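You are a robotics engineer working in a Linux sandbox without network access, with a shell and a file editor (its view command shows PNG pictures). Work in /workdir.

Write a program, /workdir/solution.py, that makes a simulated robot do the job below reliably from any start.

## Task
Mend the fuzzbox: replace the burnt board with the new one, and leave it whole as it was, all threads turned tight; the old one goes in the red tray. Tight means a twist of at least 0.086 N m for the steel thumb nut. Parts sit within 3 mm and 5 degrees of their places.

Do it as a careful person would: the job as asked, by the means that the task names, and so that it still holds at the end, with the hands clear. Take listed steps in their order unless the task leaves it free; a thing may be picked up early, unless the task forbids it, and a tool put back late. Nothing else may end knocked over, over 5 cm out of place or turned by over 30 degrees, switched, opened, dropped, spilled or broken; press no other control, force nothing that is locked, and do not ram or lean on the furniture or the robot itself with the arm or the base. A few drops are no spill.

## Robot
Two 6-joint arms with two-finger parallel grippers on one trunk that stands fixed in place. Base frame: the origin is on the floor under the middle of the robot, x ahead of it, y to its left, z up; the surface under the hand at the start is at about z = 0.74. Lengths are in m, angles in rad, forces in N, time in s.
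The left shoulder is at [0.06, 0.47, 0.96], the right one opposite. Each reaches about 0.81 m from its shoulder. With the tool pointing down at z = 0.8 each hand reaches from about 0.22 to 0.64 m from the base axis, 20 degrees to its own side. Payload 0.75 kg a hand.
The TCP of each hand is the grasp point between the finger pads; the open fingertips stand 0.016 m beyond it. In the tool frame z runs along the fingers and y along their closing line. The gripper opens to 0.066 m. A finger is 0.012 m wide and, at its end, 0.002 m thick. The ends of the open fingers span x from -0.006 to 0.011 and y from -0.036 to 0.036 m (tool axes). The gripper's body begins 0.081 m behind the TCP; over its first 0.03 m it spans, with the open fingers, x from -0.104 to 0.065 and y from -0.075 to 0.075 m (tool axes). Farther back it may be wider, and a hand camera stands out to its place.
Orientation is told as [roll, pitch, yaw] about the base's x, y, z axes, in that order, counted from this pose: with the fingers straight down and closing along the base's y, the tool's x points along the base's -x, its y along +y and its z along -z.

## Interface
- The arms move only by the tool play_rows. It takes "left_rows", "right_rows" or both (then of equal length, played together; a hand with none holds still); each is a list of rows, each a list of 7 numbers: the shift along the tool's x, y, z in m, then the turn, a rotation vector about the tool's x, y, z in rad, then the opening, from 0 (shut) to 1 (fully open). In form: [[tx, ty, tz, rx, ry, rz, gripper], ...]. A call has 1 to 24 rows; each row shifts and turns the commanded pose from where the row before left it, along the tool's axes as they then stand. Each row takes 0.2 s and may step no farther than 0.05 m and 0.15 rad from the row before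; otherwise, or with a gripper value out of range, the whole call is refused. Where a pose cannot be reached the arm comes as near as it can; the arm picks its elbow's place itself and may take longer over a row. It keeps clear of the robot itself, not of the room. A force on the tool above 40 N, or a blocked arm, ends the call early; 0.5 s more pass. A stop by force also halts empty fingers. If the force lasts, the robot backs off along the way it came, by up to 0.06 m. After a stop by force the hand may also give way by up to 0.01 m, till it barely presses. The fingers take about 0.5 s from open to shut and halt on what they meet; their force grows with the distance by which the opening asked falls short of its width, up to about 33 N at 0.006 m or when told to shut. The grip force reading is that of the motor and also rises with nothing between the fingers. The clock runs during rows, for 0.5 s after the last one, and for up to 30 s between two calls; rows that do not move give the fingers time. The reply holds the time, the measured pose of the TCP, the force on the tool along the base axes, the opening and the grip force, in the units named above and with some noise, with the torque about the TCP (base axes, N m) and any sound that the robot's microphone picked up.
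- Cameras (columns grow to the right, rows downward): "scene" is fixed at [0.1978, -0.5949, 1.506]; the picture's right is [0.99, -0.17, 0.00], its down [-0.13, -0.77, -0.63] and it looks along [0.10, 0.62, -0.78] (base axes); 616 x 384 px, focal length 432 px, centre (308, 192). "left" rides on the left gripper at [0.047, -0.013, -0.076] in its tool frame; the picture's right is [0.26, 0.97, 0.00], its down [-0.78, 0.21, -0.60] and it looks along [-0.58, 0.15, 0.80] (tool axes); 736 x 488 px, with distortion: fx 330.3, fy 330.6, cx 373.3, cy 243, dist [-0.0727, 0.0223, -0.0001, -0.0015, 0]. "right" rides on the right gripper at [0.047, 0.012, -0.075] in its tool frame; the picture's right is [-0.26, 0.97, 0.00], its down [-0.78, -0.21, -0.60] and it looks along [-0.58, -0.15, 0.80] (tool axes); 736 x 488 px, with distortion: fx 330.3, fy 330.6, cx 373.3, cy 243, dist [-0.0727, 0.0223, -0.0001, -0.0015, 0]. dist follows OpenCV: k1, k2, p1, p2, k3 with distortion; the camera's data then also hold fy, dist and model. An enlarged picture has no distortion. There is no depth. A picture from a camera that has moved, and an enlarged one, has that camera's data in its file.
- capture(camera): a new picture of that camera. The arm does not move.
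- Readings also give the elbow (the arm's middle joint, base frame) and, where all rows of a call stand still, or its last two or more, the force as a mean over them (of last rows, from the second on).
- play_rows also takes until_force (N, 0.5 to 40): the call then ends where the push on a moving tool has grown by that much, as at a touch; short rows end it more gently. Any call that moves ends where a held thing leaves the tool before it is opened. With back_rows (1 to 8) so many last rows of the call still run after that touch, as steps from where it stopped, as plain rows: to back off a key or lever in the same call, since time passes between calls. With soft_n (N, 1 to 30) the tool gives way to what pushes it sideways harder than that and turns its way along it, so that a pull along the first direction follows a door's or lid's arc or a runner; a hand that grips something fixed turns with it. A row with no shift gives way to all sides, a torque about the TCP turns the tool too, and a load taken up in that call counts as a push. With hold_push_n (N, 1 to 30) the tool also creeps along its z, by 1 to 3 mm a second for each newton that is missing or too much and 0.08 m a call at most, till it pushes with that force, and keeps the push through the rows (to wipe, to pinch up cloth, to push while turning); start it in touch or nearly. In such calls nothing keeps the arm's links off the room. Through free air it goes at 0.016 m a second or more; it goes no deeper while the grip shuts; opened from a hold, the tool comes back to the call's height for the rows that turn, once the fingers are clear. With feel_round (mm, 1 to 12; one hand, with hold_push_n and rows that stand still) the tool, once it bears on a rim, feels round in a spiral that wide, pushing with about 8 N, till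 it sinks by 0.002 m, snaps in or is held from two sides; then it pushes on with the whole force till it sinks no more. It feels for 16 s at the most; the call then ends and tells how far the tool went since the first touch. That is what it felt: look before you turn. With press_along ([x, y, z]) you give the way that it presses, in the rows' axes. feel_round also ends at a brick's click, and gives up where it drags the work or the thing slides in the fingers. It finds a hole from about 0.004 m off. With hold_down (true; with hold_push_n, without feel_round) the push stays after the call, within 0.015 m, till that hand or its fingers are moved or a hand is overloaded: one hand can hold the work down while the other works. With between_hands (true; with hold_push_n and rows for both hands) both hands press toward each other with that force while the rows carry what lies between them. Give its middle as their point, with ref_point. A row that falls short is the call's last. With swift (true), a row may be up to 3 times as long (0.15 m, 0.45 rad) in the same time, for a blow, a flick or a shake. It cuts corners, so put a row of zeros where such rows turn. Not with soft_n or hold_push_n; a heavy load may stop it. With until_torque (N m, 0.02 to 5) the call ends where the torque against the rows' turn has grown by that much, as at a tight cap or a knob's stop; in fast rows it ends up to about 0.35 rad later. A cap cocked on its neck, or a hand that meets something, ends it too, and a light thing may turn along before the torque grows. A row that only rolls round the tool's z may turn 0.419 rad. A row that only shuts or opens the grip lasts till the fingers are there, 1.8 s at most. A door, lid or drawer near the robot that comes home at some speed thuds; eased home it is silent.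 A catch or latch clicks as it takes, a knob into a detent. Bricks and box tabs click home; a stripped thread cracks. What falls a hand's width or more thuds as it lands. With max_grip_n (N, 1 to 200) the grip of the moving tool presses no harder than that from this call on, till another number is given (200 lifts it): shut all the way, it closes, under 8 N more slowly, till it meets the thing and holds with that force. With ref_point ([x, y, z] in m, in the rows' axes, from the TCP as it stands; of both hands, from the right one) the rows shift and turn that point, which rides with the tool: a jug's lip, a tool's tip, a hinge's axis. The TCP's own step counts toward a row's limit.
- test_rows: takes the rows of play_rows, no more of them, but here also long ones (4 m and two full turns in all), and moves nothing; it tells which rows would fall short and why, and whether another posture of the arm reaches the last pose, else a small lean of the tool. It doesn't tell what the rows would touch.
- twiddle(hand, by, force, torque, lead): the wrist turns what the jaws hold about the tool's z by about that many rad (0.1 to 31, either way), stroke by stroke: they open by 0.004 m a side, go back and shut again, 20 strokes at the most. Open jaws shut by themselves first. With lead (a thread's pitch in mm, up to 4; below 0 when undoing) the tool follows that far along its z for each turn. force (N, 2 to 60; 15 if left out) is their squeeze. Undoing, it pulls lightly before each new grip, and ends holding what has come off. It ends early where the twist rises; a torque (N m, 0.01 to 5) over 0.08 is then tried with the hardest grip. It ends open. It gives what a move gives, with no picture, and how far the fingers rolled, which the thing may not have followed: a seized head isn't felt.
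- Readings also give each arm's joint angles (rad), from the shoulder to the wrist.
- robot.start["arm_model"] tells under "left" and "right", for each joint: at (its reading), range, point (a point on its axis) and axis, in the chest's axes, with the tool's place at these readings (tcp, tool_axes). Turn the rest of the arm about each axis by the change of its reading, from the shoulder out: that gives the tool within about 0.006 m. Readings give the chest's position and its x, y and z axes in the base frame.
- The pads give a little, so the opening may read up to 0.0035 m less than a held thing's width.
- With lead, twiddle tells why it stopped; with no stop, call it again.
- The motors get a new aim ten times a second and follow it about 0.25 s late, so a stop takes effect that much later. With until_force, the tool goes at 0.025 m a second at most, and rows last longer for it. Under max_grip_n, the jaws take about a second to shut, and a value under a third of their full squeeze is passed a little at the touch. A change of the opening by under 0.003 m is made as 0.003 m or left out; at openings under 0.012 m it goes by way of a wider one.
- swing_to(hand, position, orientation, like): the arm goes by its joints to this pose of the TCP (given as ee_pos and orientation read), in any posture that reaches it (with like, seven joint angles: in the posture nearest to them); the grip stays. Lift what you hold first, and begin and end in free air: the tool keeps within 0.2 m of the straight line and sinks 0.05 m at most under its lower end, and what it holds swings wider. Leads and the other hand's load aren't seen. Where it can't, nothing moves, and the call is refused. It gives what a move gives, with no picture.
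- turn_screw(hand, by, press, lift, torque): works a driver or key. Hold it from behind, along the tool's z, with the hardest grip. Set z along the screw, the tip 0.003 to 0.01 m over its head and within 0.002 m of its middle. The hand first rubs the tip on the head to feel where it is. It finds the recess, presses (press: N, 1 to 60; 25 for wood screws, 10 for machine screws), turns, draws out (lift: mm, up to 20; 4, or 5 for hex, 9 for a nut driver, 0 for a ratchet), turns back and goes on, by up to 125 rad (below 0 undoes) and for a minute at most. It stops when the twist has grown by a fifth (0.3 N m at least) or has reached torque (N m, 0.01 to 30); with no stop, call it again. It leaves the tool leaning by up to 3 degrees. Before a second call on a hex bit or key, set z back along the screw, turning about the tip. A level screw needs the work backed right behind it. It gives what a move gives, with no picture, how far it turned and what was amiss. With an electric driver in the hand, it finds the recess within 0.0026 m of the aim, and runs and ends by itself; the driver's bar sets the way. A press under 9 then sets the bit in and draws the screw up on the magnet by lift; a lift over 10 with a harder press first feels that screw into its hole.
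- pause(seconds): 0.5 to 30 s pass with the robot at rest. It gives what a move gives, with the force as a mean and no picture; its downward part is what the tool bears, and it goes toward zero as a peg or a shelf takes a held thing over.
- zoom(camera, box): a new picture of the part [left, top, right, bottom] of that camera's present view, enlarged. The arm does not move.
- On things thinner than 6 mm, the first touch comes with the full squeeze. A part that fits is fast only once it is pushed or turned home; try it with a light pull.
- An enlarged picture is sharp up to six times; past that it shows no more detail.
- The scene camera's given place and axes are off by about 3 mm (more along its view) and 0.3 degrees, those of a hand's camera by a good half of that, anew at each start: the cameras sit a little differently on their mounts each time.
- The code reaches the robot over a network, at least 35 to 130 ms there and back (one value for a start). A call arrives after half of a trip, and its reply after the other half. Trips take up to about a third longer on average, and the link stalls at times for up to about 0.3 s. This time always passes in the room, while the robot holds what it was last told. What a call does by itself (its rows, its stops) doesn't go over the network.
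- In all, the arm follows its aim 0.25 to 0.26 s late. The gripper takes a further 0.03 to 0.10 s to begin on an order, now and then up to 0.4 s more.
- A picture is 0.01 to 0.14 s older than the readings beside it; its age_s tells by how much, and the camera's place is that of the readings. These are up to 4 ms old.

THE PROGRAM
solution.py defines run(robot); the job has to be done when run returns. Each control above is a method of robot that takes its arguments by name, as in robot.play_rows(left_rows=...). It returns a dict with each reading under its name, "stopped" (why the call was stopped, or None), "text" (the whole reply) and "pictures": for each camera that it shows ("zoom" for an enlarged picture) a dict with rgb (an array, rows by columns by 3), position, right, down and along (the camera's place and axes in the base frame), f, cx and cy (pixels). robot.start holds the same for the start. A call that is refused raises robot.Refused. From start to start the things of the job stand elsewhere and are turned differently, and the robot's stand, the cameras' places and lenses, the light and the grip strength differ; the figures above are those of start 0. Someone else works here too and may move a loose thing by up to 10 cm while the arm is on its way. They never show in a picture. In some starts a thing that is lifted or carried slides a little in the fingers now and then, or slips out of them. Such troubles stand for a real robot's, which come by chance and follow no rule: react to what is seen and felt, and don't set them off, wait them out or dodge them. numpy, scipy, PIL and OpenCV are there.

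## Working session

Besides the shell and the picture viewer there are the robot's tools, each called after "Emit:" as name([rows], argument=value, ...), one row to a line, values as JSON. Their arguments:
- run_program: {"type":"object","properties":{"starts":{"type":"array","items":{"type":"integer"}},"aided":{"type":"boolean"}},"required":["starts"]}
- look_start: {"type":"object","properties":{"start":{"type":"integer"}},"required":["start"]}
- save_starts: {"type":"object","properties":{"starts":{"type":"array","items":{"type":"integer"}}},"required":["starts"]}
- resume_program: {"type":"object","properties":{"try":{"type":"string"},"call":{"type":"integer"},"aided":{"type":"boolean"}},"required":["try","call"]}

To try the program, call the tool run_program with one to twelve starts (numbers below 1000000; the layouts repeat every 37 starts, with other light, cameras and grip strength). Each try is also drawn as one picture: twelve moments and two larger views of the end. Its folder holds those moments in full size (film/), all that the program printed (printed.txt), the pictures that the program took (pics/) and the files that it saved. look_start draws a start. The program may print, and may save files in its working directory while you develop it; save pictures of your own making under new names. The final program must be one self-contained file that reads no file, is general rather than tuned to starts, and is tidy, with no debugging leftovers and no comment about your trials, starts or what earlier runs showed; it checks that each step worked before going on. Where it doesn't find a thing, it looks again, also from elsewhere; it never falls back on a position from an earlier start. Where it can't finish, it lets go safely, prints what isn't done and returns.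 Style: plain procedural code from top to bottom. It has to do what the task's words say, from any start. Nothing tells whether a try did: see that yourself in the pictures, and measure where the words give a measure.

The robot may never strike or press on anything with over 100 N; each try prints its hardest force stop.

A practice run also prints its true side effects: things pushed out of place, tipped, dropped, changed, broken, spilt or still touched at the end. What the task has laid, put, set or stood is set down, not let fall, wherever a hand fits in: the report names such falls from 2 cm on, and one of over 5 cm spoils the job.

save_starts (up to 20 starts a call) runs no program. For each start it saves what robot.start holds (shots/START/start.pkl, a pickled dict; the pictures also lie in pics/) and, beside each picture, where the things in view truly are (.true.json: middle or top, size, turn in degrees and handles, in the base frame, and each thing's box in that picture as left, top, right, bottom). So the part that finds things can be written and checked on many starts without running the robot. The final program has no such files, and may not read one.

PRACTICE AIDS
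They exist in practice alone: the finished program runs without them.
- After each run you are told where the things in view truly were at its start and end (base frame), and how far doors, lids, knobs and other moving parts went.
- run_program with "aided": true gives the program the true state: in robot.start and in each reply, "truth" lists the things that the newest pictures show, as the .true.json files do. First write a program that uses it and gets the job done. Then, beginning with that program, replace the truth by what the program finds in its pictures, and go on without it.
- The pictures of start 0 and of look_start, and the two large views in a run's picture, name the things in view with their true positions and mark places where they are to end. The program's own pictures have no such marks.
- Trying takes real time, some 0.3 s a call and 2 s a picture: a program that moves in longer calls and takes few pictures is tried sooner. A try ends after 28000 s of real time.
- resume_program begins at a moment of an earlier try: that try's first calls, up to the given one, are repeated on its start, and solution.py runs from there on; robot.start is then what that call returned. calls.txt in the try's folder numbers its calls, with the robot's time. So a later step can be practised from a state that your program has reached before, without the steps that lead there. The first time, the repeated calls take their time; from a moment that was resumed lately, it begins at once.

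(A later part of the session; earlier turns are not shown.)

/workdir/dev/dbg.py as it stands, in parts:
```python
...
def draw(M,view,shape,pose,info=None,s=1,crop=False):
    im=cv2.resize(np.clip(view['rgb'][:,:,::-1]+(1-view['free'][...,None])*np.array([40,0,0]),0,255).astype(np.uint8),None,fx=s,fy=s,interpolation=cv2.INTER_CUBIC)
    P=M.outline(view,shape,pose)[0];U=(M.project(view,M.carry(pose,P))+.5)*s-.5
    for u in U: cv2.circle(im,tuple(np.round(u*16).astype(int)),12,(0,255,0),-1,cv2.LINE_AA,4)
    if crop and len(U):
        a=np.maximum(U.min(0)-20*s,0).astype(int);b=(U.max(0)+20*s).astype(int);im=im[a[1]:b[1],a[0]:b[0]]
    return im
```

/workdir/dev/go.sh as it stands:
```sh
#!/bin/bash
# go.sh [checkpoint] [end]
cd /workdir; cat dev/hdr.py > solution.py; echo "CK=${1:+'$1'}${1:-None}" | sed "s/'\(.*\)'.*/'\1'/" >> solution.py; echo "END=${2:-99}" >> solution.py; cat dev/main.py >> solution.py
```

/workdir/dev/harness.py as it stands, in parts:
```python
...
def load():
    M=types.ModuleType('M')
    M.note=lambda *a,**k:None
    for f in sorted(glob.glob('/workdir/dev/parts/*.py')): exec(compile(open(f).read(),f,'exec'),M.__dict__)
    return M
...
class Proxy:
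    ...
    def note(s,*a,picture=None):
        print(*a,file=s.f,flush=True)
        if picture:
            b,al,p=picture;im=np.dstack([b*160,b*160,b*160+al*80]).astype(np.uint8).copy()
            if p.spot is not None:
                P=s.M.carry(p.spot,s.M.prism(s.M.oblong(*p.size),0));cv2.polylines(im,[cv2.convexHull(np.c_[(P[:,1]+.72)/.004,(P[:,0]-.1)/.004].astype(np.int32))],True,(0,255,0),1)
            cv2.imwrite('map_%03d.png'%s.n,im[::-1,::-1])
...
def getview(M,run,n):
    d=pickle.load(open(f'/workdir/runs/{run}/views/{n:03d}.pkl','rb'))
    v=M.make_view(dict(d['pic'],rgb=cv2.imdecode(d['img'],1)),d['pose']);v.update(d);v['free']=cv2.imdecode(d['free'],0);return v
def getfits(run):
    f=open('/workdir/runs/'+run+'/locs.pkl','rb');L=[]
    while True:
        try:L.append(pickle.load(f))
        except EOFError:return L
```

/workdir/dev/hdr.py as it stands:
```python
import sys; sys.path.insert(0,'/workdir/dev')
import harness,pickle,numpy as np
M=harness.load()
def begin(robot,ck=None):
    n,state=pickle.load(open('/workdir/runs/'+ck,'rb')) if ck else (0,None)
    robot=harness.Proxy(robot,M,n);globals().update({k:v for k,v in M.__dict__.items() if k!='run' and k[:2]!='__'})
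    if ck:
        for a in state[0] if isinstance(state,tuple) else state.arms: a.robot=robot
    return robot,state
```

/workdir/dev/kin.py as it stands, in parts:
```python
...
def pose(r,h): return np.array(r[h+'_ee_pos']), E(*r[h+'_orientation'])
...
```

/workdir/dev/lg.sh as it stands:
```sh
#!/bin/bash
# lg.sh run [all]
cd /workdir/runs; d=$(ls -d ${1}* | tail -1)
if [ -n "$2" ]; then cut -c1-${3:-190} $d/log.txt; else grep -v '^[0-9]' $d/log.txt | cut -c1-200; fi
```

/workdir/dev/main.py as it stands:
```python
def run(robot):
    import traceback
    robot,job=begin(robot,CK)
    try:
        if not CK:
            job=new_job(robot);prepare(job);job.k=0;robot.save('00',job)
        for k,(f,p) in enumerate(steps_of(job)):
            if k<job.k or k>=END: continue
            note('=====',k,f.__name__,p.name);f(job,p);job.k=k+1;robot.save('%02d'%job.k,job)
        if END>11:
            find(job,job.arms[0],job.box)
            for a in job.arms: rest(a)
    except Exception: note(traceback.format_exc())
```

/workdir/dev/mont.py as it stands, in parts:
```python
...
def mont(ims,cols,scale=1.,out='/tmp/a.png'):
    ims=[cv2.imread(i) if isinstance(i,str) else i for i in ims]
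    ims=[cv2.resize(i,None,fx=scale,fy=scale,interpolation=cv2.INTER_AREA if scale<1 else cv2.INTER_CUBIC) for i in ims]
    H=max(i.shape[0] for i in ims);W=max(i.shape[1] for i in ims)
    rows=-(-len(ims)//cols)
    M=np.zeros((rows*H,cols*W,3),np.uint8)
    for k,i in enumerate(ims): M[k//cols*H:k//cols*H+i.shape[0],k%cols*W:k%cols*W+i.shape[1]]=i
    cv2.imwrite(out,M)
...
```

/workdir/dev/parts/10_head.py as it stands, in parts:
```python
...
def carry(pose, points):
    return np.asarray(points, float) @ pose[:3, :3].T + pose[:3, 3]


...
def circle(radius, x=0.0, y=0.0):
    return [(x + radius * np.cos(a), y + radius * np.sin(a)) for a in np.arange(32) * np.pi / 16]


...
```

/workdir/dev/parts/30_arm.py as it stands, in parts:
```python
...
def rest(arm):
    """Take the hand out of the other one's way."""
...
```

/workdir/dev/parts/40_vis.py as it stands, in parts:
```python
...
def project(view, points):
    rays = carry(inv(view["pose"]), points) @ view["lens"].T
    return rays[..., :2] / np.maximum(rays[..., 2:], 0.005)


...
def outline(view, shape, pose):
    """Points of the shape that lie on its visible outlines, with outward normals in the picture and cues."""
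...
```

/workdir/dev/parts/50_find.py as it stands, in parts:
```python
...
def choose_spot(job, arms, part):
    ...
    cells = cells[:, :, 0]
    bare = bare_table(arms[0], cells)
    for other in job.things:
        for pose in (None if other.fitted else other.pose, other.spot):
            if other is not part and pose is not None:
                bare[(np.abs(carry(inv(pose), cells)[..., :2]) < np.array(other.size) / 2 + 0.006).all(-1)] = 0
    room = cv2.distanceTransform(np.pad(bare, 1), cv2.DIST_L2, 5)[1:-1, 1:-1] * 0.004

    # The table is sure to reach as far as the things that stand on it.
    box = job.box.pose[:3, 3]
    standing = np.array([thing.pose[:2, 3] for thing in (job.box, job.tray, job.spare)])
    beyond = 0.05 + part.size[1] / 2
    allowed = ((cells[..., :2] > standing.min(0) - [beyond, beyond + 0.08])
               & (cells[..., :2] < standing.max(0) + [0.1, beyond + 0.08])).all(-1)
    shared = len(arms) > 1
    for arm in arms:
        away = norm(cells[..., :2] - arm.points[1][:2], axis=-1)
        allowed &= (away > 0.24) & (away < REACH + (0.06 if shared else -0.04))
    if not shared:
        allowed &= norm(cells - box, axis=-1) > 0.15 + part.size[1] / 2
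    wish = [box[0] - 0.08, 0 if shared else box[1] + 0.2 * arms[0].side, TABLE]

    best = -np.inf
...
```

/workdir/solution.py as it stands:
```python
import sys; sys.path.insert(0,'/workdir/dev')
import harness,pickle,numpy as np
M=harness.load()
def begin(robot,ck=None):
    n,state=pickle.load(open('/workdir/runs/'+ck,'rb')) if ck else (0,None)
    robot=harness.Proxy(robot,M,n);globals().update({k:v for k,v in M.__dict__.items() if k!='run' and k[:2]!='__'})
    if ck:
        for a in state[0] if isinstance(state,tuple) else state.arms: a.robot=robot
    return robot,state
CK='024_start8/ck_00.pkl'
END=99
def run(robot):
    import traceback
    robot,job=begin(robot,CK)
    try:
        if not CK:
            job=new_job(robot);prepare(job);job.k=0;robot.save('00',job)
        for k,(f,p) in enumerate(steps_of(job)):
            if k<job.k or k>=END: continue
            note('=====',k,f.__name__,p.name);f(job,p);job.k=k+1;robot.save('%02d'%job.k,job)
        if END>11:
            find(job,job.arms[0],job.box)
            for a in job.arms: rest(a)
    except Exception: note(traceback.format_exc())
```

```bash
cd /workdir; dev/lg.sh 025 all 170
```

```text
===== 0 take_off_knob the left knob
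46 78s bare_table l [ 347.1  441.  1000.5] F [8 0 2] Tz -0.08 w 66.0/0
48 81s bare_table l [303.9 117.6 991.7] F [-7  9 -3] Tz -0.06 w 66.0/0
50 84s bare_table l [407.3 299.1 998.3] F [ 8 -7  1] Tz 0.13 w 66.0/0
spot the left knob 0.022205406436090307 [0.472 0.18  0.74 ]
52 88s inspect l [384.8  50.2 846.9] F [-5  6  2] Tz -0.06 w 66.0/0
  see 53 glimpse fuzzbox sup 0.85 at [403.5  41.1 782.4] d [-0.6  0.2 -0.6 -0.   0.1  0.1]
54 91s rest l [307.5 380.1 975.8] F [ 6 -4  1] Tz 0.07 w 66.0/0
55 96s glide r [423.4  11.8 910.8] F [-5 -8  1] Tz 0.06 w 0.0/26
56 98s glide r [411.9  26.1 874.7] F [-4 -9  2] Tz 0.08 w 0.0/26
57 100s hold_box r [411.7  26.4 823.8] F [-2 -7  5] Tz 0.08 w 0.0/25
58 101s hold_box r [411.   26.6 808. ] F [-4 -7  6] Tz 0.09 w 0.0/26
59 102s hold_box r [411.1  28.7 800.8] F [-3 -5  5] Tz 0.05 w 0.0/25
60 103s hold_box r [412.5  30.2 798.2] F [-5 -9  8] Tz 0.09 w 0.0/26
61 106s hold_box r [412.1  30.6 797.9] F [ 3  4 28] Tz -0.05 w 0.0/26
62 110s reach_for l [447.2  59.  835.8] F [ 2 -2  3] Tz 0.04 w 66.0/0
  see 63 glimpse fuzzbox sup 0.75 at [404.2  40.1 782.7] d [ 0.7 -0.9  0.3  0.  -0.  -0.1]
64 111s reach_for l [448.5  57.9 827.6] F [-9  9  2] Tz 0.1 w 33.0/0
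65 112s reach_for l [449.2  58.  815.5] F [0 1 2] Tz -0.04 w 33.0/0
66 113s reach_for l [449.4  57.9 805.3] F [ 2 -1  3] Tz -0.06 w 33.0/0
67 114s reach_for l [449.8  57.9 801.4] F [ 1 -3  3] Tz -0.06 w 33.0/0
68 115s take_hold l [449.9  57.9 801.3] F [ 0 -2  6] Tz -0.01 w 18.3/33
69 117s unplug l [449.8  58.  801.4] F [-4  4 -8] Tz 0.03 w 18.3/32
70 118s unplug l [449.8  58.  801.5] F [-4  3 -9] Tz 0.07 w 18.3/33
71 118s unplug l [449.8  58.  801.5] F [ -2   1 -10] Tz 0.04 w 18.3/33
72 119s unplug l [450.2  57.6 805.5] F [-5  6 -6] Tz 0.04 w 18.3/34 heard: pop
pulled the left knob 12
73 122s lift_off l [448.2  59.6 821.4] F [ 0  1 -5] Tz -0.02 w 18.3/33
74 124s set_down l [480.6 179.9 792.1] F [ 2 -1  2] Tz 0.05 w 18.3/33
  fit 75 check_hold sup 0.32 d [-1.   0.1 -0.1  0.   0.   0. ]
76 126s set_down l [478.4 178.3 775.8] F [1 0 2] Tz 0.07 w 18.3/34
77 127s set_down l [477.4 178.9 761.9] F [-2  3  3] Tz 0.08 w 18.3/33
78 129s set_down l [477.2 177.6 756.5] F [-9  8 10] Tz -0.05 w 18.3/33
down the left knob [ -0.7  -0.2  -0.7   6.5  -0.4 130.1]
79 130s let_go l [476.7 177.9 756.6] F [-3  3 -1] Tz -0.05 w 18.3/33
80 131s let_go l [478.1 176.9 757. ] F [ 5 -2  0] Tz -0.04 w 32.4/0
81 132s withdraw l [477.7 177.7 790.4] F [ 1  0 -5] Tz -0.05 w 32.4/0
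CHECKPOINT 01 81
===== 1 take_off_knob the right knob
82 136s rest r [411.6  30.2 798.7] F [ 0 -2  1] Tz -0.1 w 0.0/26
83 138s rest r [365.7   3.8 874.6] F [ 4  8 -6] Tz 0.09 w 0.0/25
84 143s glide r [ 335.9 -306.5  962.6] F [6 3 0] Tz 0.01 w 0.0/26
85 144s glide r [ 307.3 -372.6  973. ] F [6 2 0] Tz 0.06 w 0.0/25
86 148s bare_table l [ 346.9  442.2 1002.2] F [ 8 -2  1] Tz 0.0 w 66.0/0
88 152s bare_table l [302.5 115.6 994.2] F [-8  8 -3] Tz -0.06 w 66.0/0
90 155s bare_table l [406.5 298.  999.6] F [ 8 -6  0] Tz 0.15 w 66.0/0
spot the right knob 0.02175154457936393 [0.348 0.404 0.74 ]
92 158s inspect l [385.5  49.  846.3] F [-2  2  2] Tz -0.08 w 66.0/0
  see 93 glimpse fuzzbox sup 0.85 at [403.9  40.8 783.3] d [-0.3  0.6  0.6 -0.1 -0.  -0. ]
94 162s rest l [307.5 379.8 975.6] F [ 6 -3  1] Tz 0.07 w 66.0/0
95 167s glide r [420.7 -29.2 882.1] F [-5 -6  3] Tz -0.06 w 0.0/26
96 169s hold_box r [420.5 -26.4 833.3] F [-4 -5  4] Tz 0.01 w 0.0/26
97 170s hold_box r [420.6 -26.4 813.6] F [-3 -5  4] Tz -0.01 w 0.0/26
98 171s hold_box r [421.2 -27.2 803.2] F [-5 -5  4] Tz -0.03 w 0.0/26
99 172s hold_box r [422.3 -26.5 798.5] F [-4 -5  7] Tz 0.02 w 0.0/26
100 175s hold_box r [423.9 -27.6 798.4] F [ 2  2 26] Tz 0.05 w 0.0/26
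101 179s reach_for l [442.5  13.5 832.8] F [-3  4  2] Tz 0.07 w 66.0/0
  see 102 glimpse fuzzbox sup 0.87 at [403.9  40.1 783. ] d [-0.  -0.7 -0.3  0.   0.1 -0.1]
103 181s reach_for l [444.8  11.1 828.8] F [ 2 -2  3] Tz 0.06 w 33.0/0
104 182s reach_for l [444.3  12.  816. ] F [-2  3  3] Tz 0.07 w 33.0/0
105 183s reach_for l [445.1  11.  808.3] F [1 0 3] Tz 0.04 w 33.0/0
106 184s reach_for l [444.2   9.7 802.6] F [ 1 -2  3] Tz 0.03 w 33.0/0
107 185s take_hold l [444.9  10.4 802.3] F [ 6 -6  8] Tz 0.08 w 18.3/33
108 186s unplug l [444.7  10.5 802.5] F [ 5 -5 -5] Tz 0.0 w 18.3/33
109 187s unplug l [444.7  10.5 802.6] F [-2  1 -7] Tz 0.03 w 18.3/33
110 188s unplug l [444.7  10.5 802.6] F [  0  -1 -10] Tz -0.01 w 18.3/33
111 189s unplug l [444.8  10.4 802.5] F [ 10 -12  -9] Tz -0.01 w 18.3/33
112 189s unplug l [445.3  10.1 806.7] F [-4  6 -7] Tz -0.03 w 18.3/32 heard: pop
pulled the right knob 14
113 192s lift_off l [444.7  10.5 823.9] F [ 4 -4 -4] Tz -0.08 w 18.3/33
114 197s set_down l [355.8 403.  796.9] F [ 2 -1  3] Tz 0.01 w 18.3/33
  fit 115 check_hold sup 0.57 d [-1.1  0.   0.2  0.   0.2 -0. ]
116 198s set_down l [353.4 403.8 780.1] F [1 1 4] Tz -0.07 w 18.3/34
117 199s set_down l [352.3 403.9 766.3] F [1 0 4] Tz -0.05 w 18.3/33
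118 201s set_down l [352.2 403.9 758.3] F [-2  1 13] Tz -0.02 w 18.3/34
down the right knob [  0.9   0.1  -2.1  -3.2  -4.4 581.8]
119 202s let_go l [352.1 403.9 758.5] F [-1  1 -2] Tz 0.01 w 18.3/33
120 203s let_go l [352.9 404.5 758.7] F [ 2  1 -4] Tz 0.0 w 32.4/0
121 205s withdraw l [355.1 405.1 796.4] F [ 0  1 -6] Tz 0.0 w 32.4/0
CHECKPOINT 02 121
===== 2 take_off_nut the left nut
122 208s rest r [422.1 -27.4 798.8] F [-2 -3  1] Tz 0.1 w 0.0/26
123 211s rest r [392.7 -70.5 878.4] F [ 3  6 -6] Tz 0.06 w 0.0/26
124 215s glide r [ 307.1 -375.4  972.2] F [6 4 1] Tz -0.11 w 0.0/26
125 218s bare_table l [344.2 443.7 996.7] F [-8  0 -3] Tz -0.1 w 66.0/0
127 221s bare_table l [302.7 116.4 994.6] F [-7  9 -4] Tz 0.03 w 66.0/0
129 224s bare_table l [407.9 298.  999.2] F [ 9 -6  2] Tz 0.12 w 66.0/0
spot the left nut 0.016639247218092523 [0.412 0.452 0.74 ]
131 228s inspect l [385.4  49.9 845.9] F [-2  4  3] Tz -0.09 w 66.0/0
  see 132 glimpse fuzzbox sup 0.85 at [404.   40.5 783.2] d [ 0.1  0.4  0.2 -0.1 -0.1 -0. ]
133 231s rest l [306.6 381.  976.4] F [ 6 -4  0] Tz 0.1 w 66.0/0
134 236s glide r [422.2 -31.7 881.6] F [-6 -6  2] Tz -0.05 w 0.0/26
135 238s hold_box r [423.  -29.  833.8] F [-3 -6  4] Tz 0.02 w 0.0/26
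136 239s hold_box r [421.8 -27.5 812.7] F [-3 -6  4] Tz -0.07 w 0.0/25
137 240s hold_box r [420.2 -26.9 803.4] F [-5 -4  4] Tz -0.05 w 0.0/25
138 242s hold_box r [424.1 -28.4 798.5] F [-4 -5  6] Tz 0.0 w 0.0/26
139 244s hold_box r [424.3 -28.8 798.1] F [ 2  3 27] Tz -0.05 w 0.0/26
140 248s reach_for l [396.1  96.6 834.6] F [-1  1  3] Tz 0.1 w 66.0/0
  see 141 glimpse fuzzbox sup 0.88 at [405.1  40.5 782.4] d [ 1.1 -0.  -0.8  0.1 -0.  -0. ]
142 249s reach_for l [399.   95.8 826.6] F [1 0 4] Tz 0.04 w 35.1/0
143 250s reach_for l [399.7  96.  814.8] F [ 0 -2  3] Tz 0.05 w 35.1/0
144 251s reach_for l [399.9  95.9 805.6] F [ 1 -2  3] Tz 0.07 w 35.1/0
145 252s reach_for l [400.6  95.7 798.9] F [ 1 -1  2] Tz 0.05 w 35.1/0
146 253s wind_back l [400.1  96.  798. ] F [ 3 -5  5] Tz 0.08 w 29.7/0
147 255s wind_back l [406.1  99.3 798. ] F [ 2 -2  2] Tz 0.11 w 30.3/1
148 257s wind_back l [401.7  98.7 798.4] F [ 5 -5  0] Tz -0.07 w 30.0/0
149 258s wind_back l [399.3  95.5 798.2] F [ 4 -4  0] Tz -0.11 w 20.1/33
150 261s take_off_nut l [399.1  94.2 799.1] F [ 7 -8  0] Tz -0.04 w 19.5/33
151 262s wind_back l [396.8  96.4 798.8] F [ 2 -2 -1] Tz -0.07 w 30.6/0
152 265s wind_back l [396.7  97.5 798.4] F [ 1  0 -1] Tz 0.07 w 30.6/0
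153 266s wind_back l [396.6  96.4 799.3] F [-2  3 -3] Tz 0.01 w 30.6/0
154 267s wind_back l [396.9  96.2 799.5] F [ 1 -1  0] Tz 0.09 w 19.5/33
155 271s take_off_nut l [398.1  97.  800.3] F [ 1 -1  0] Tz -0.08 w 19.2/33
156 271s wind_back l [399.2  95.7 800.5] F [ 3 -3 -4] Tz 0.02 w 30.3/0
157 275s wind_back l [400.1  95.7 801.9] F [ 1  0 -1] Tz 0.09 w 30.3/0
158 275s wind_back l [400.3  95.5 802. ] F [ 5 -6 -3] Tz -0.11 w 30.3/0
159 276s wind_back l [400.1  95.6 802.1] F [0 0 0] Tz -0.1 w 19.2/33
160 280s take_off_nut l [399.   94.4 802.7] F [ 5 -5 -1] Tz -0.04 w 19.2/33
161 281s wind_back l [398.8  95.1 802.8] F [ 1 -1 -2] Tz -0.05 w 30.3/0
162 284s wind_back l [399.9  94.4 803.2] F [ 7 -7 -3] Tz 0.04 w 30.3/0
163 285s wind_back l [398.4  96.2 802.1] F [ 6 -8 -2] Tz 0.01 w 30.3/0
164 286s wind_back l [398.4  96.1 802.1] F [ 8 -9  0] Tz -0.03 w 19.2/33
165 289s take_off_nut l [398.3  96.  802.7] F [ 4 -6 -1] Tz -0.07 w 19.2/33
166 290s wind_back l [397.8  97.  801.9] F [ 7 -9 -3] Tz -0.06 w 30.3/0
167 294s wind_back l [397.3  99.4 802. ] F [ 0  0 -2] Tz 0.11 w 30.3/0
168 295s wind_back l [399.5  97.3 802.7] F [-2  2 -2] Tz -0.09 w 30.3/0
169 296s wind_back l [399.7  95.6 803.9] F [-4  3  0] Tz -0.1 w 19.2/33
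170 299s take_off_nut l [399.2  94.9 804.4] F [-4  4  0] Tz -0.08 w 19.2/33
171 300s wind_back l [400.   94.  804.5] F [ 1 -3 -1] Tz -0.11 w 30.3/0
172 304s wind_back l [400.7  93.8 805.8] F [ 0 -1 -1] Tz 0.05 w 30.3/0
173 305s wind_back l [400.1  95.5 805.5] F [ 2 -3  1] Tz -0.05 w 30.3/0
174 306s wind_back l [400.   95.3 805.4] F [ 2 -3  1] Tz -0.11 w 19.2/32
175 309s take_off_nut l [399.1  94.4 806.1] F [-2  1  0] Tz -0.11 w 19.2/33
176 310s wind_back l [398.3  96.1 806. ] F [0 0 1] Tz -0.04 w 30.3/0
177 313s wind_back l [398.6  97.3 804.7] F [ 0 -1  1] Tz 0.11 w 30.3/0
178 314s wind_back l [399.5  95.8 804.8] F [ 1 -1  1] Tz -0.12 w 30.3/0
179 315s wind_back l [399.3  95.8 804.8] F [-3  4  1] Tz -0.08 w 19.2/33
180 318s take_off_nut l [399.4  95.3 805.3] F [-2  2  1] Tz -0.09 w 19.2/33
181 319s wind_back l [399.3  95.5 805.2] F [-3  3  1] Tz -0.02 w 30.3/0
182 321s wind_back l [399.   96.3 804.9] F [-1  1  1] Tz 0.05 w 30.3/0
183 322s wind_back l [398.3  97.1 804.7] F [-6  6  0] Tz -0.09 w 30.3/0
184 323s wind_back l [398.4  97.  804.7] F [-2  1  2] Tz -0.05 w 19.5/33
185 324s take_off_nut l [398.   97.1 804.7] F [-6  6  1] Tz -0.08 w 19.5/33
186 326s take_off_nut l [397.   97.9 813.8] F [ 0  0 -6] Tz -0.02 w 19.5/33
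free? 6 9.132394329786852
187 328s lift_off l [396.7  98.7 830.2] F [ 0  0 -4] Tz -0.02 w 19.5/33
188 332s set_down l [417.8 454.  795.6] F [ 1 -1  4] Tz 0.07 w 19.5/33
  fit 189 check_hold sup 0.79 d [-2.3 -0.2 -0.4 -0.   0.1 -0. ]
190 334s set_down l [414.8 452.7 777.4] F [2 0 3] Tz 0.01 w 19.5/32
191 335s set_down l [413.7 452.8 764.5] F [1 0 2] Tz 0.11 w 19.5/33
192 337s set_down l [412.4 452.9 757.4] F [-8  0 18] Tz -0.09 w 19.5/33
down the left nut [  -1.    -0.3   -0.9    2.1   -0.5 2195.1]
193 338s let_go l [412.4 452.8 757.8] F [ 0 -1 -2] Tz 0.0 w 19.5/33
194 339s let_go l [412.4 453.7 757.7] F [-1  1 -1] Tz 0.01 w 33.3/0
195 340s withdraw l [413.4 453.9 793. ] F [ 0  0 -6] Tz 0.0 w 33.3/0
CHECKPOINT 03 195
===== 3 take_off_nut the right nut
196 343s rest l [305.2 380.2 973.9] F [ 7 -2  0] Tz -0.06 w 33.3/0
197 345s bare_table r [ 410.7 -102.7  890.4] F [ 5  5 -5] Tz -0.07 w 66.0/0 right hand out of reach, approached as far as the arm can: row 8 (row 8: the arm can't take th
199 346s bare_table r [ 410.1 -104.2  891.2] F [ 5  6 -4] Tz -0.09 w 66.0/0 right hand out of reach, approached as far as the arm can: row 2 (row 2: the arm can't take th
201 348s bare_table r [ 408.5 -105.1  893. ] F [ 6  6 -4] Tz 0.03 w 66.0/0 right hand out of reach, approached as far as the arm can: row 2 (row 2: the arm can't take tha
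spot the right nut -inf None
Traceback (most recent call last):
  File "solution.py", line 20, in run
    note('=====',k,f.__name__,p.name);f(job,p);job.k=k+1;robot.save('%02d'%job.k,job)
                                      ~^^^^^^^
  File "/workdir/dev/parts/70_job.py", line 64, in take_off_nut
    begin_removal(job, nut, [arm])
    ~~~~~~~~~~~~~^^^^^^^^^^^^^^^^^
  File "/workdir/dev/parts/70_job.py", line 13, in begin_removal
    require(choose_spot(job, arms, part), "there is no room on the table for " + part.name)
    ~~~~~~~^^^^^^^^^^^^^^^^^^^^^^^^^^^^^^^^^^^^^^^^^^^^^^^^^^^^^^^^^^^^^^^^^^^^^^^^^^^^^^^^
  File "/workdir/dev/parts/10_head.py", line 95, in require
    raise RuntimeError(trouble)
RuntimeError: there is no room on the table for the right nut
```

```bash
cd /workdir; cat > /tmp/v1.py <<'E'
import sys;sys.path.insert(0,'/workdir/dev')
from harness import *;from dbg import draw;from mont import mont
M=load()
ims=[cv2.resize(cv2.imread(f),None,fx=2,fy=2) for f in sorted(glob.glob('runs/025_start8/map*'))[:3:2]]
mont(ims,2,out='/tmp/b.png')
ims=[]
for n,who,name,shape,g,p,s in getfits('025_start8'):
    if who=='check_hold':
        v=getview(M,'025_start8',n);ims.append(draw(M,v,shape,v['tool']@p,s=2)[300:788,380:1116])
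for n in (126,128,130): ims.append(getview(M,'025_start8',n)['rgb'][:,:,::-1].astype(np.uint8))
mont(ims,3,.8)
E
python3 /tmp/v1.py
```

```text
(no output)
```

View /tmp/a.png

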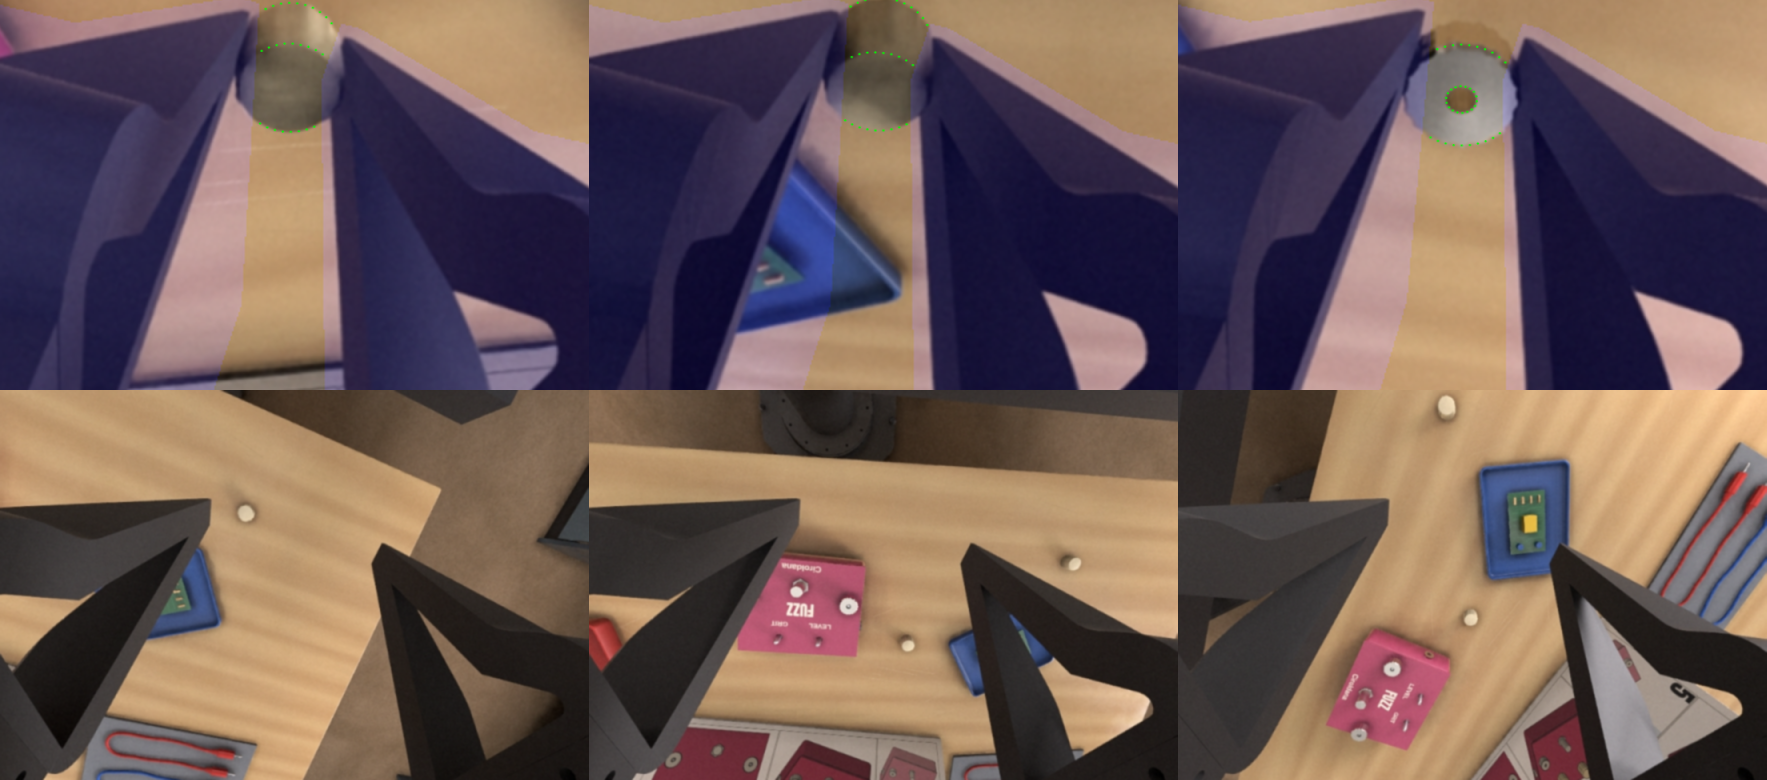

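View /tmp/b.png

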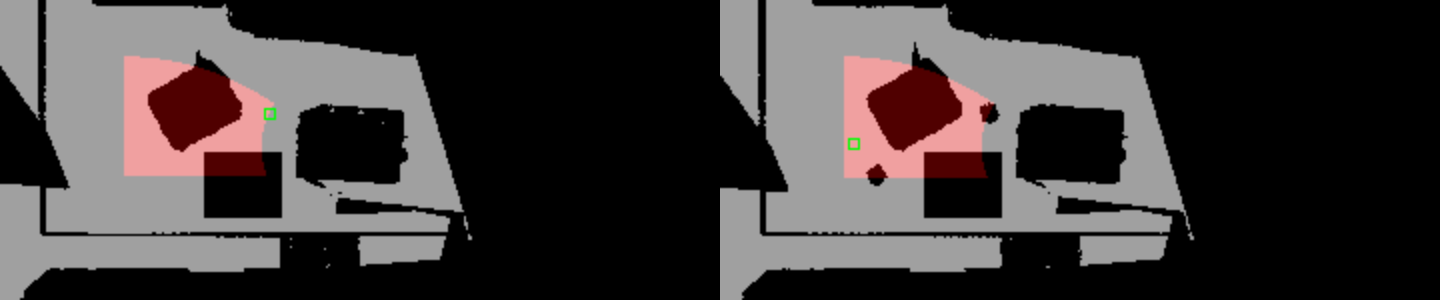

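```bash
cd /workdir; python3 - <<'E'
p='dev/parts/50_find.py';s=open(p).read()
a=s.index("    # The table is sure to reach");b=s.index("    shared = len(arms) > 1")
s=s[:a]+'''    # Wood counts as table if it is near the things that stand there and no edge lies between.
    box = job.box.pose[:3, 3]
    standing = np.array([thing.pose[:2, 3] for thing in (job.box, job.tray, job.spare)])
    beyond = np.maximum(standing.min(0) - cells[..., :2], cells[..., :2] - standing.max(0)).max(-1)
    patches = cv2.connectedComponents((room > 0.009).astype(np.uint8))[1]
    allowed = (beyond < 0.17) & np.isin(patches, patches[beyond < 0.05])
'''+s[b:]
open(p,'w').write(s)
p='dev/parts/30_arm.py';s=open(p).read()
s=s.rstrip()+'''


def stand_back(job):
    for arm in sorted(job.arms, key=lambda either: either.pressing):
        rest(arm)


'''
open(p,'w').write(s)
p='dev/main.py';s=open(p).read()
s=s.replace("note('=====',k,f.__name__,p.name);f(job,p)","stand_back(job);note('=====',k,f.__name__,p.name);f(job,p)")
open(p,'w').write(s)
E
dev/go.sh 025_start8/ck_03.pkl
```

```text
(no output)
```

Emit:
resume_program(try="025_start8", call=195, aided=true)

```text
start 8: the program ran to its end; ended at 771 s after 249 calls; force stops 0; side effects: fuzz cover is still touched; picture: runs/026_start8/film.png
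truly, at the start (base frame, m): fuzzbox case middle [0.41, 0.042, 0.769], turned -94.0 degrees; fuzzbox cover middle [0.41, 0.042, 0.793], turned -94.0 degrees; new board middle [0.49, 0.33, 0.756], turned -61.0 degrees; steel thumb nut middle [0.4, 0.1, 0.789], turned -94.0 degrees; steel thumb nut middle [0.391, -0.014, 0.789], turned -94.0 degrees; cream pedal knob middle [0.449, 0.063, 0.793], turned -94.0 degrees; cream pedal knob middle [0.446, 0.015, 0.793], turned -94.0 degrees; red tray top [0.503, -0.265, 0.744], turned -81.0 degrees; blue spares tray middle [0.49, 0.33, 0.746], turned -61.0 degrees; red tray middle [0.503, -0.265, 0.752], turned -81.0 degrees; fuzzbox leaflet middle [0.721, 0.031, 0.873], turned -99.0 degrees
truly, at the end (base frame, m): fuzzbox case middle [0.408, 0.043, 0.769], turned -94.0 degrees; fuzzbox cover middle [0.408, 0.042, 0.793], turned -94.0 degrees; steel thumb nut middle [0.382, 0.06, 0.79], turned -26.0 degrees; steel thumb nut middle [0.331, -0.159, 0.746], turned -20.0 degrees; cream pedal knob middle [0.475, 0.182, 0.748], turned -83.0 degrees; cream pedal knob middle [0.35, 0.406, 0.748], turned -56.0 degrees; burnt board middle [0.506, -0.265, 0.756], turned -171.0 degrees; red tray middle [0.504, -0.265, 0.752], turned -81.0 degrees; blue spares tray middle [0.49, 0.33, 0.746], turned -61.0 degrees; fuzzbox leaflet middle [0.721, 0.031, 0.873], turned -99.0 degrees; yellow patch lead middle [0.741, -0.31, 0.748]
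```

```bash
cd /workdir; dev/lg.sh 026 | grep -v '^  File\|^    ' ; dev/lg.sh 026 all 170 | sed -n '/===== 8/,$p' | head -60
```

```text
===== 3 take_off_nut the right nut
spot the right nut 0.03490720214945571 [ 0.324 -0.16   0.74 ]
  see 207 glimpse fuzzbox sup 0.94 at [403.9  40.9 783.3] d [-1.1  0.5  0.9  0.   0.  -0.2]
  see 216 glimpse fuzzbox sup 0.79 at [404.1  40.6 782.4] d [ 0.1 -0.3 -0.9  0.1 -0.   0.2]
free? 6 8.71535231640308
  fit 264 check_hold sup 0.82 d [-0.8 -0.2 -0.4 -0.  -0.   0. ]
down the right nut [   1.1    0.1   -0.6   -2.2    3.6 1482.7]
CHECKPOINT 04 270
===== 4 take_off_cover the cover
spot the cover 0.031913973911862265 [0.324 0.24  0.743]
  see 282 glimpse fuzzbox sup 0.92 at [403.9  40.3 783.3] d [-0.1 -0.3  0.8  0.1 -0.   0.1]
  see 284 glimpse fuzzbox sup 0.95 at [404.   39.9 783.1] d [ 0.1 -0.4 -0.2  0.1 -0.1  0.1]
  fit 292 check_hold sup 0.88 d [-0.8  0.   0.1  0.  -0.1  0.4]
down the cover [-1.3  1.3 -1.9  4.1  1.6  0.5]
CHECKPOINT 05 298
===== 5 take_out_board the burnt board
  see 301 glimpse fuzzbox sup 0.90 at [403.1  41.  782.7] d [-0.9  1.1 -0.4 -0.   0.  -0.5]
  see 310 glimpse fuzzbox sup 0.85 at [402.9  40.9 783.2] d [-0.1 -0.   0.5 -0.1 -0.   0.1]
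pulled the burnt board 14
  fit 327 check_hold sup 0.83 d [ 0.2 -0.6  0.8 -0.   0.2  0.4]
  see 327 glimpse red tray sup 0.85 at [ 497.9 -268.3  739.3] d [-1.7  0.1 -0.7 -0.  -0.   0.2]
  fit 329 check_hold sup 0.64 d [ 0.1 -0.1  0.   0.1  0.3  0. ]
down the burnt board [  2.1   1.1   0.7   7.2 -11.9  -1.1]
CHECKPOINT 06 335
===== 6 plug_in the new board
  see 338 glimpse fuzzbox sup 0.91 at [403.   41.4 783.4] d [ 0.1  0.4  0.2 -0.   0.1  0.1]
  see 340 glimpse new board sup 0.95 at [485.3 328.3 743.6] d [ 0.8 -1.3 -0.4  0.   0.1  0.5]
  see 342 glimpse new board sup 0.98 at [485.9 328.2 743.3] d [ 0.6 -0.1 -0.3 -0.   0.1  0. ]
  fit 350 check_hold sup 0.93 d [-1.1  0.1 -0.2 -0.  -0.7 -0.1]
  see 350 glimpse fuzzbox sup 0.92 at [402.9  41.9 782.9] d [-0.1  0.6 -0.5  0.  -0.1 -0.2]
aim the new board [-0.   1.1 10.6  3.9  1.6  2.3]
   over seat 7.1 [ 1.5 -0.7  7.1 -2.6 -3.1 -4.6]
   over seat 6.8 [ 2.2 -1.7  6.8 -7.7 -6.9 -4.6]
  fit 359 check_hold sup 0.95 d [-0.1  0.  -0.1 -0.1 -0.7  0. ]
  see 359 glimpse fuzzbox sup 0.91 at [403.   41.9 783.1] d [ 0.1 -0.   0.1  0.1 -0.2  0. ]
aim the new board [ 0.4 -0.5 11.3 -0.2 -2.6 -0.8]
   over seat 7.6 [ 0.5 -0.7  7.6 -1.5 -2.3 -0.6]
   over seat 1.2 [ 0.7 -2.1  1.3 -7.8 -5.5 -3.3]
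   push 12 1.1
   push 16 1.0
   push 20 0.9
   push 24 -0.1
   push 28 -0.2
   push 32 -0.2
CHECKPOINT 07 374
===== 7 put_on_cover the cover
  see 377 glimpse fuzzbox sup 0.92 at [402.6  41.4 783.3] d [-0.4 -0.4  0.2  0.   0.1  0.2]
  see 379 glimpse cover sup 0.91 at [321.9 242.6 741.3] d [-0.8  1.3 -1.7  0.1  0.  -0.2]
  see 381 glimpse cover sup 0.95 at [322.1 242.3 740.9] d [ 0.1 -0.3 -0.3  0.2 -0.2  0.1]
  fit 389 check_hold sup 0.89 d [-1.   0.1 -1.  -0.  -0.1  0.2]
  see 391 glimpse fuzzbox sup 0.67 at [402.2  40.1 783.9] d [-0.3 -1.3  0.6  0.   0.  -0.4]
aim the cover [-0.5  0.1 19.1  1.7  1.6 -2.6]
   over seat 13.4 [ 0.1 -0.9 13.4 -1.9 -0.9  6.5]
   over seat 0.4 [ 0.7 -1.2  0.3 -3.3 -3.7  3.9]
CHECKPOINT 08 400
===== 8 put_on_nut the left nut
  see 404 glimpse fuzzbox sup 0.95 at [403.   40.7 783.2] d [ 0.4 -0.8 -0.1  0.  -0.1 -0.1]
  see 406 glimpse left nut sup 0.78 at [407.3 452.4 739.8] d [-3.8  0.7 -0.2 -0.   0.  -0. ]
  see 408 glimpse left nut sup 0.76 at [407.8 452.4 739.7] d [ 0.5 -0.  -0.1  0.   0.   0. ]
  fit 423 check_hold sup 0.77 d [-0.6 -0.1 -0.1 -0.   0.1 -0. ]
  see 423 glimpse fuzzbox sup 0.88 at [404.   36.6 782.7] d [ 1.  -4.1 -0.5  0.   0.   0.1]
aim the left nut [ 0.5 -0.9 16.5 -1.9 -2.  -0.6]
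   over seat 13.2 [ 0.9 -1.2 13.2 -6.9 -7.2 -0.6]
   over seat 12.8 [  1.5  -2.   12.8 -11.1 -10.3  -0.4]
  fit 432 check_hold sup 0.84 d [-0.   0.  -0.   0.   0.1 -0. ]
  see 432 glimpse fuzzbox sup 0.89 at [402.6  22.5 782.8] d [ -1.4 -14.    0.1   0.   -0.   -0.1]
aim the left nut [-0.2 -0.4 16.3  2.  -1.1 -1.8]
   over seat 8.9 [-1.2 -0.   8.9  4.6  4.6 -1.6]
   over seat 2.5 [ 0.  -0.4  2.5  2.1  2.2 -4.6]
Traceback (most recent call last):
RuntimeError: the fingers missed the nut

===== 8 put_on_nut the left nut
403 710s inspect l [384.4  52.3 844.3] F [-4  7  1] Tz 0.1 w 66.0/0
  see 404 glimpse fuzzbox sup 0.95 at [403.   40.7 783.2] d [ 0.4 -0.8 -0.1  0.  -0.1 -0.1]
405 714s inspect l [394.2 443.2 834.4] F [1 0 3] Tz 0.02 w 66.0/0
  see 406 glimpse left nut sup 0.78 at [407.3 452.4 739.8] d [-3.8  0.7 -0.2 -0.   0.  -0. ]
407 717s reach_for l [415.2 453.6 799.2] F [ 2 -1  3] Tz 0.01 w 66.0/0
  see 408 glimpse left nut sup 0.76 at [407.8 452.4 739.7] d [ 0.5 -0.  -0.1  0.   0.   0. ]
409 718s reach_for l [415.1 453.8 789.5] F [2 1 3] Tz -0.04 w 35.1/0
410 719s reach_for l [414.2 452.6 775.1] F [1 0 3] Tz 0.04 w 35.1/0
411 721s reach_for l [413.7 452.9 765. ] F [1 0 3] Tz 0.04 w 35.1/0
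412 722s reach_for l [412.3 453.1 758.4] F [0 0 3] Tz 0.0 w 35.1/0
413 722s take_hold l [412.4 454.  758.2] F [ 1 -1  4] Tz 0.02 w 19.2/33
414 724s pick_up l [411.1 454.9 778.8] F [-2  0 -6] Tz -0.03 w 19.2/33
415 727s rest l [306.  379.7 974.8] F [ 6 -1  0] Tz -0.07 w 19.2/33
416 731s glide r [422.5 -32.5 875.8] F [-6 -6  3] Tz -0.05 w 0.0/23
417 733s hold_box r [422.3 -30.5 826.5] F [-3 -6  4] Tz -0.01 w 0.0/23
418 734s hold_box r [421.3 -29.  808.9] F [-5 -6  4] Tz -0.04 w 0.0/23
419 735s hold_box r [420.6 -28.9 802. ] F [-3 -6  5] Tz 0.09 w 0.0/23
420 736s hold_box r [422.2 -26.6 798.7] F [-3 -6  6] Tz 0.02 w 0.0/23
421 739s hold_box r [422.1 -26.3 798.2] F [ 1  2 27] Tz -0.04 w 0.0/23
422 742s lower_in l [394.1 100.1 838.4] F [-6  7  0] Tz 0.07 w 19.2/34
  fit 423 check_hold sup 0.77 d [-0.6 -0.1 -0.1 -0.   0.1 -0. ]
  see 423 glimpse fuzzbox sup 0.88 at [404.   36.6 782.7] d [ 1.  -4.1 -0.5  0.   0.   0.1]
424 744s lower_in l [400.   91.5 830.6] F [-6  8  2] Tz 0.11 w 19.2/33
425 745s lower_in l [399.4  91.8 824.5] F [ 1 -1  3] Tz 0.03 w 19.2/33
426 746s lower_in l [396.8  93.7 815.8] F [-7  9  1] Tz -0.07 w 19.2/33
427 747s lower_in l [399.2  91.3 816. ] F [ 2 -2  0] Tz -0.04 w 19.2/33
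aim the left nut [ 0.5 -0.9 16.5 -1.9 -2.  -0.6]
428 749s lower_in l [399.6  91.  812.7] F [ 0 -1  6] Tz -0.01 w 19.2/33
   over seat 13.2 [ 0.9 -1.2 13.2 -6.9 -7.2 -0.6]
429 752s lower_in l [400.2  90.2 812.4] F [-5  6 12] Tz 0.07 w 19.2/32
   over seat 12.8 [  1.5  -2.   12.8 -11.1 -10.3  -0.4]
430 753s lower_in l [400.4  89.7 827.7] F [ 0 -1 -5] Tz 0.01 w 19.2/33
431 754s lower_in l [399.1  91.4 850.5] F [ 0 -2 -5] Tz 0.08 w 19.2/33
  fit 432 check_hold sup 0.84 d [-0.   0.  -0.   0.   0.1 -0. ]
  see 432 glimpse fuzzbox sup 0.89 at [402.6  22.5 782.8] d [ -1.4 -14.    0.1   0.   -0.   -0.1]
433 756s lower_in l [397.7  78.5 833.6] F [-7  9  0] Tz 0.04 w 19.2/33
434 757s lower_in l [397.8  77.9 825.5] F [ 2 -1  2] Tz 0.05 w 19.2/33
435 759s lower_in l [396.7  78.4 819.2] F [-2  1  2] Tz 0.02 w 19.2/33
436 760s lower_in l [396.7  78.1 815.8] F [-1  1  3] Tz 0.05 w 19.2/33
aim the left nut [-0.2 -0.4 16.3  2.  -1.1 -1.8]
437 762s lower_in l [395.6  78.5 808.3] F [-3  3  2] Tz 0.05 w 19.2/33
   over seat 8.9 [-1.2 -0.   8.9  4.6  4.6 -1.6]
438 764s lower_in l [396.8  78.2 802. ] F [-1 -1  2] Tz 0.06 w 19.2/33
   over seat 2.5 [ 0.  -0.4  2.5  2.1  2.2 -4.6]
439 764s let_go l [396.8  78.7 801.7] F [-3  3 -1] Tz -0.01 w 19.2/33
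440 765s let_go l [396.6  79.1 802.3] F [-5  5 -1] Tz -0.02 w 33.3/0
441 767s wind_back l [396.3  78.5 802.8] F [-5  7 -1] Tz 0.0 w 30.3/0
442 769s wind_back l [399.5  80.9 806. ] F [-3  7  3] Tz -0.07 w 30.0/0
443 770s wind_back l [400.2  80.2 805.7] F [ 7 -4  4] Tz -0.09 w 30.0/0
444 771s wind_back l [396.7  77.4 805.7] F [0 1 1] Tz -0.04 w 0.0/25
Traceback (most recent call last):
  File "solution.py", line 20, in run
    stand_back(job);note('=====',k,f.__name__,p.name);f(job,p);job.k=k+1;robot.save('%02d'%job.k,job)
                                                      ~^^^^^^^
  File "/workdir/dev/parts/70_job.py", line 170, in put_on_nut
    wind_back(arm, place, max(0.0, THREAD - (stroke + 1) * 0.0007), -STROKE / 2)
    ~~~~~~~~~^^^^^^^^^^^^^^^^^^^^^^^^^^^^^^^^^^^^^^^^^^^^^^^^^^^^^^^^^^^^^^^^^^^
  File "/workdir/dev/parts/70_job.py", line 59, in wind_back
    require(abs(arm.width - 0.02) < 0.003, "the fingers missed the nut")
```

View /workdir/runs/026_start8/film.png

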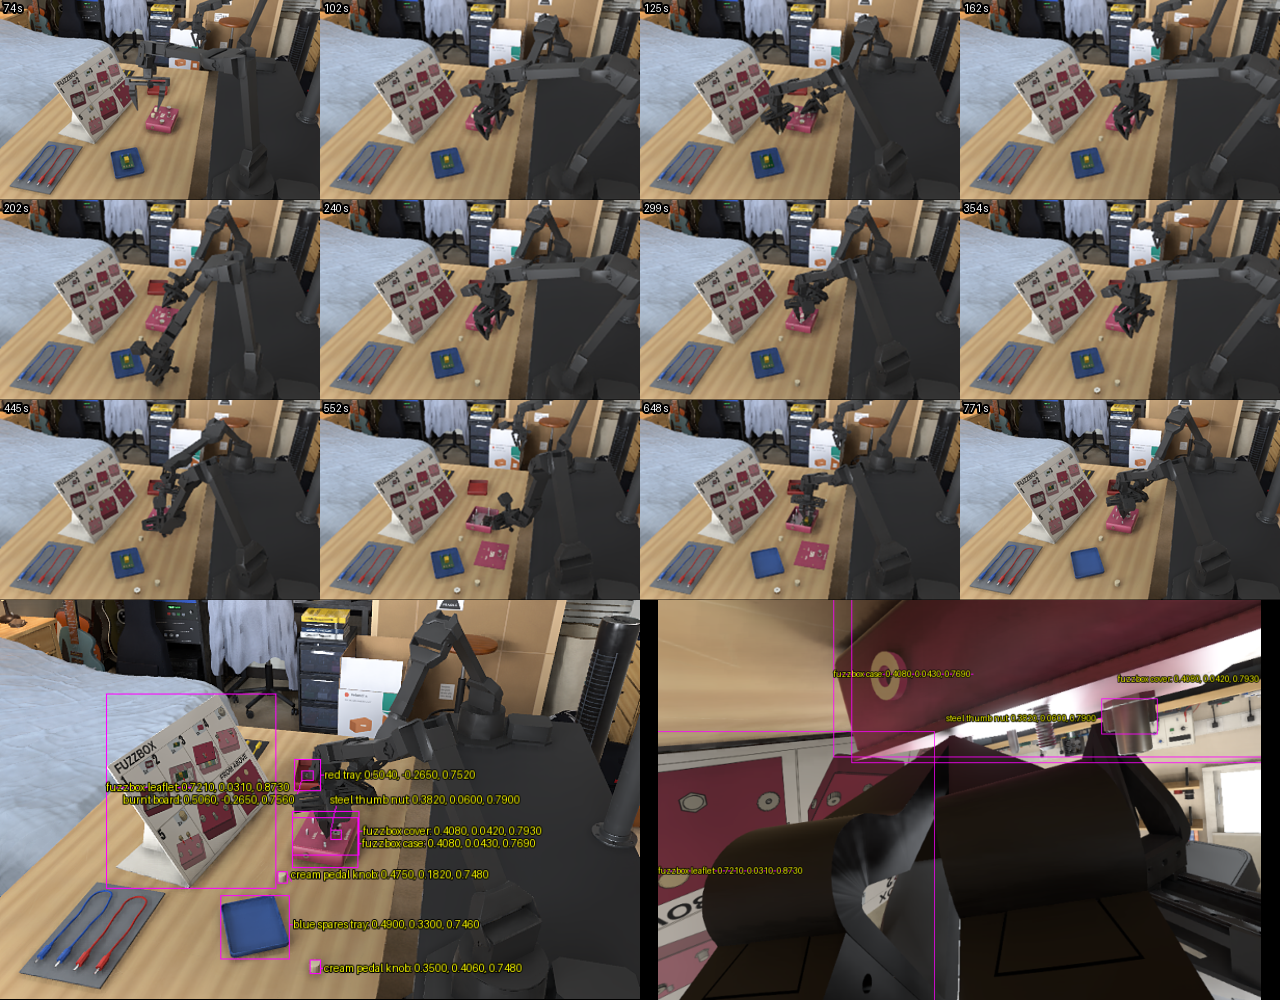

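```bash
cd /workdir; cat > dev/show.py <<'E'
"""show.py run cols scale n..."""
import sys;sys.path.insert(0,'/workdir/dev')
from harness import *;from dbg import draw;from mont import mont
M=load();ims=[]
run=os.path.basename(sorted(glob.glob('/workdir/runs/'+sys.argv[1]+'*'))[-1])
for a in sys.argv[4:]:
    if ':' in a: r,a=a.split(':');run=os.path.basename(sorted(glob.glob('/workdir/runs/'+r+'*'))[0])
    F=getfits(run);n=int(a);v=getview(M,run,n);im=np.clip(v['rgb'][:,:,::-1]+(1-v['free'][...,None])*np.array([25,0,0]),0,255).astype(np.uint8)
    for m,who,name,shape,g,p,s in F:
        if m!=n: continue
        if who=='check_hold': p=v['tool']@p
        for u in M.project(v,M.carry(p,M.outline(v,shape,p)[0])): cv2.circle(im,tuple(np.round(u*16).astype(int)),12,(0,255,0) if who!='check_hold' else (255,255,0),-1,cv2.LINE_AA,4)
        cv2.putText(im,'%s %d %s %.2f'%(run,n,name,s),(5,20 if who=='check_hold' else 40),0,.55,(0,255,255),2)
    ims.append(im)
mont(ims,int(sys.argv[2]),float(sys.argv[3]))
E
python3 dev/show.py 026 2 1 423 432 350 391 216 408
```

```text
(no output)
```

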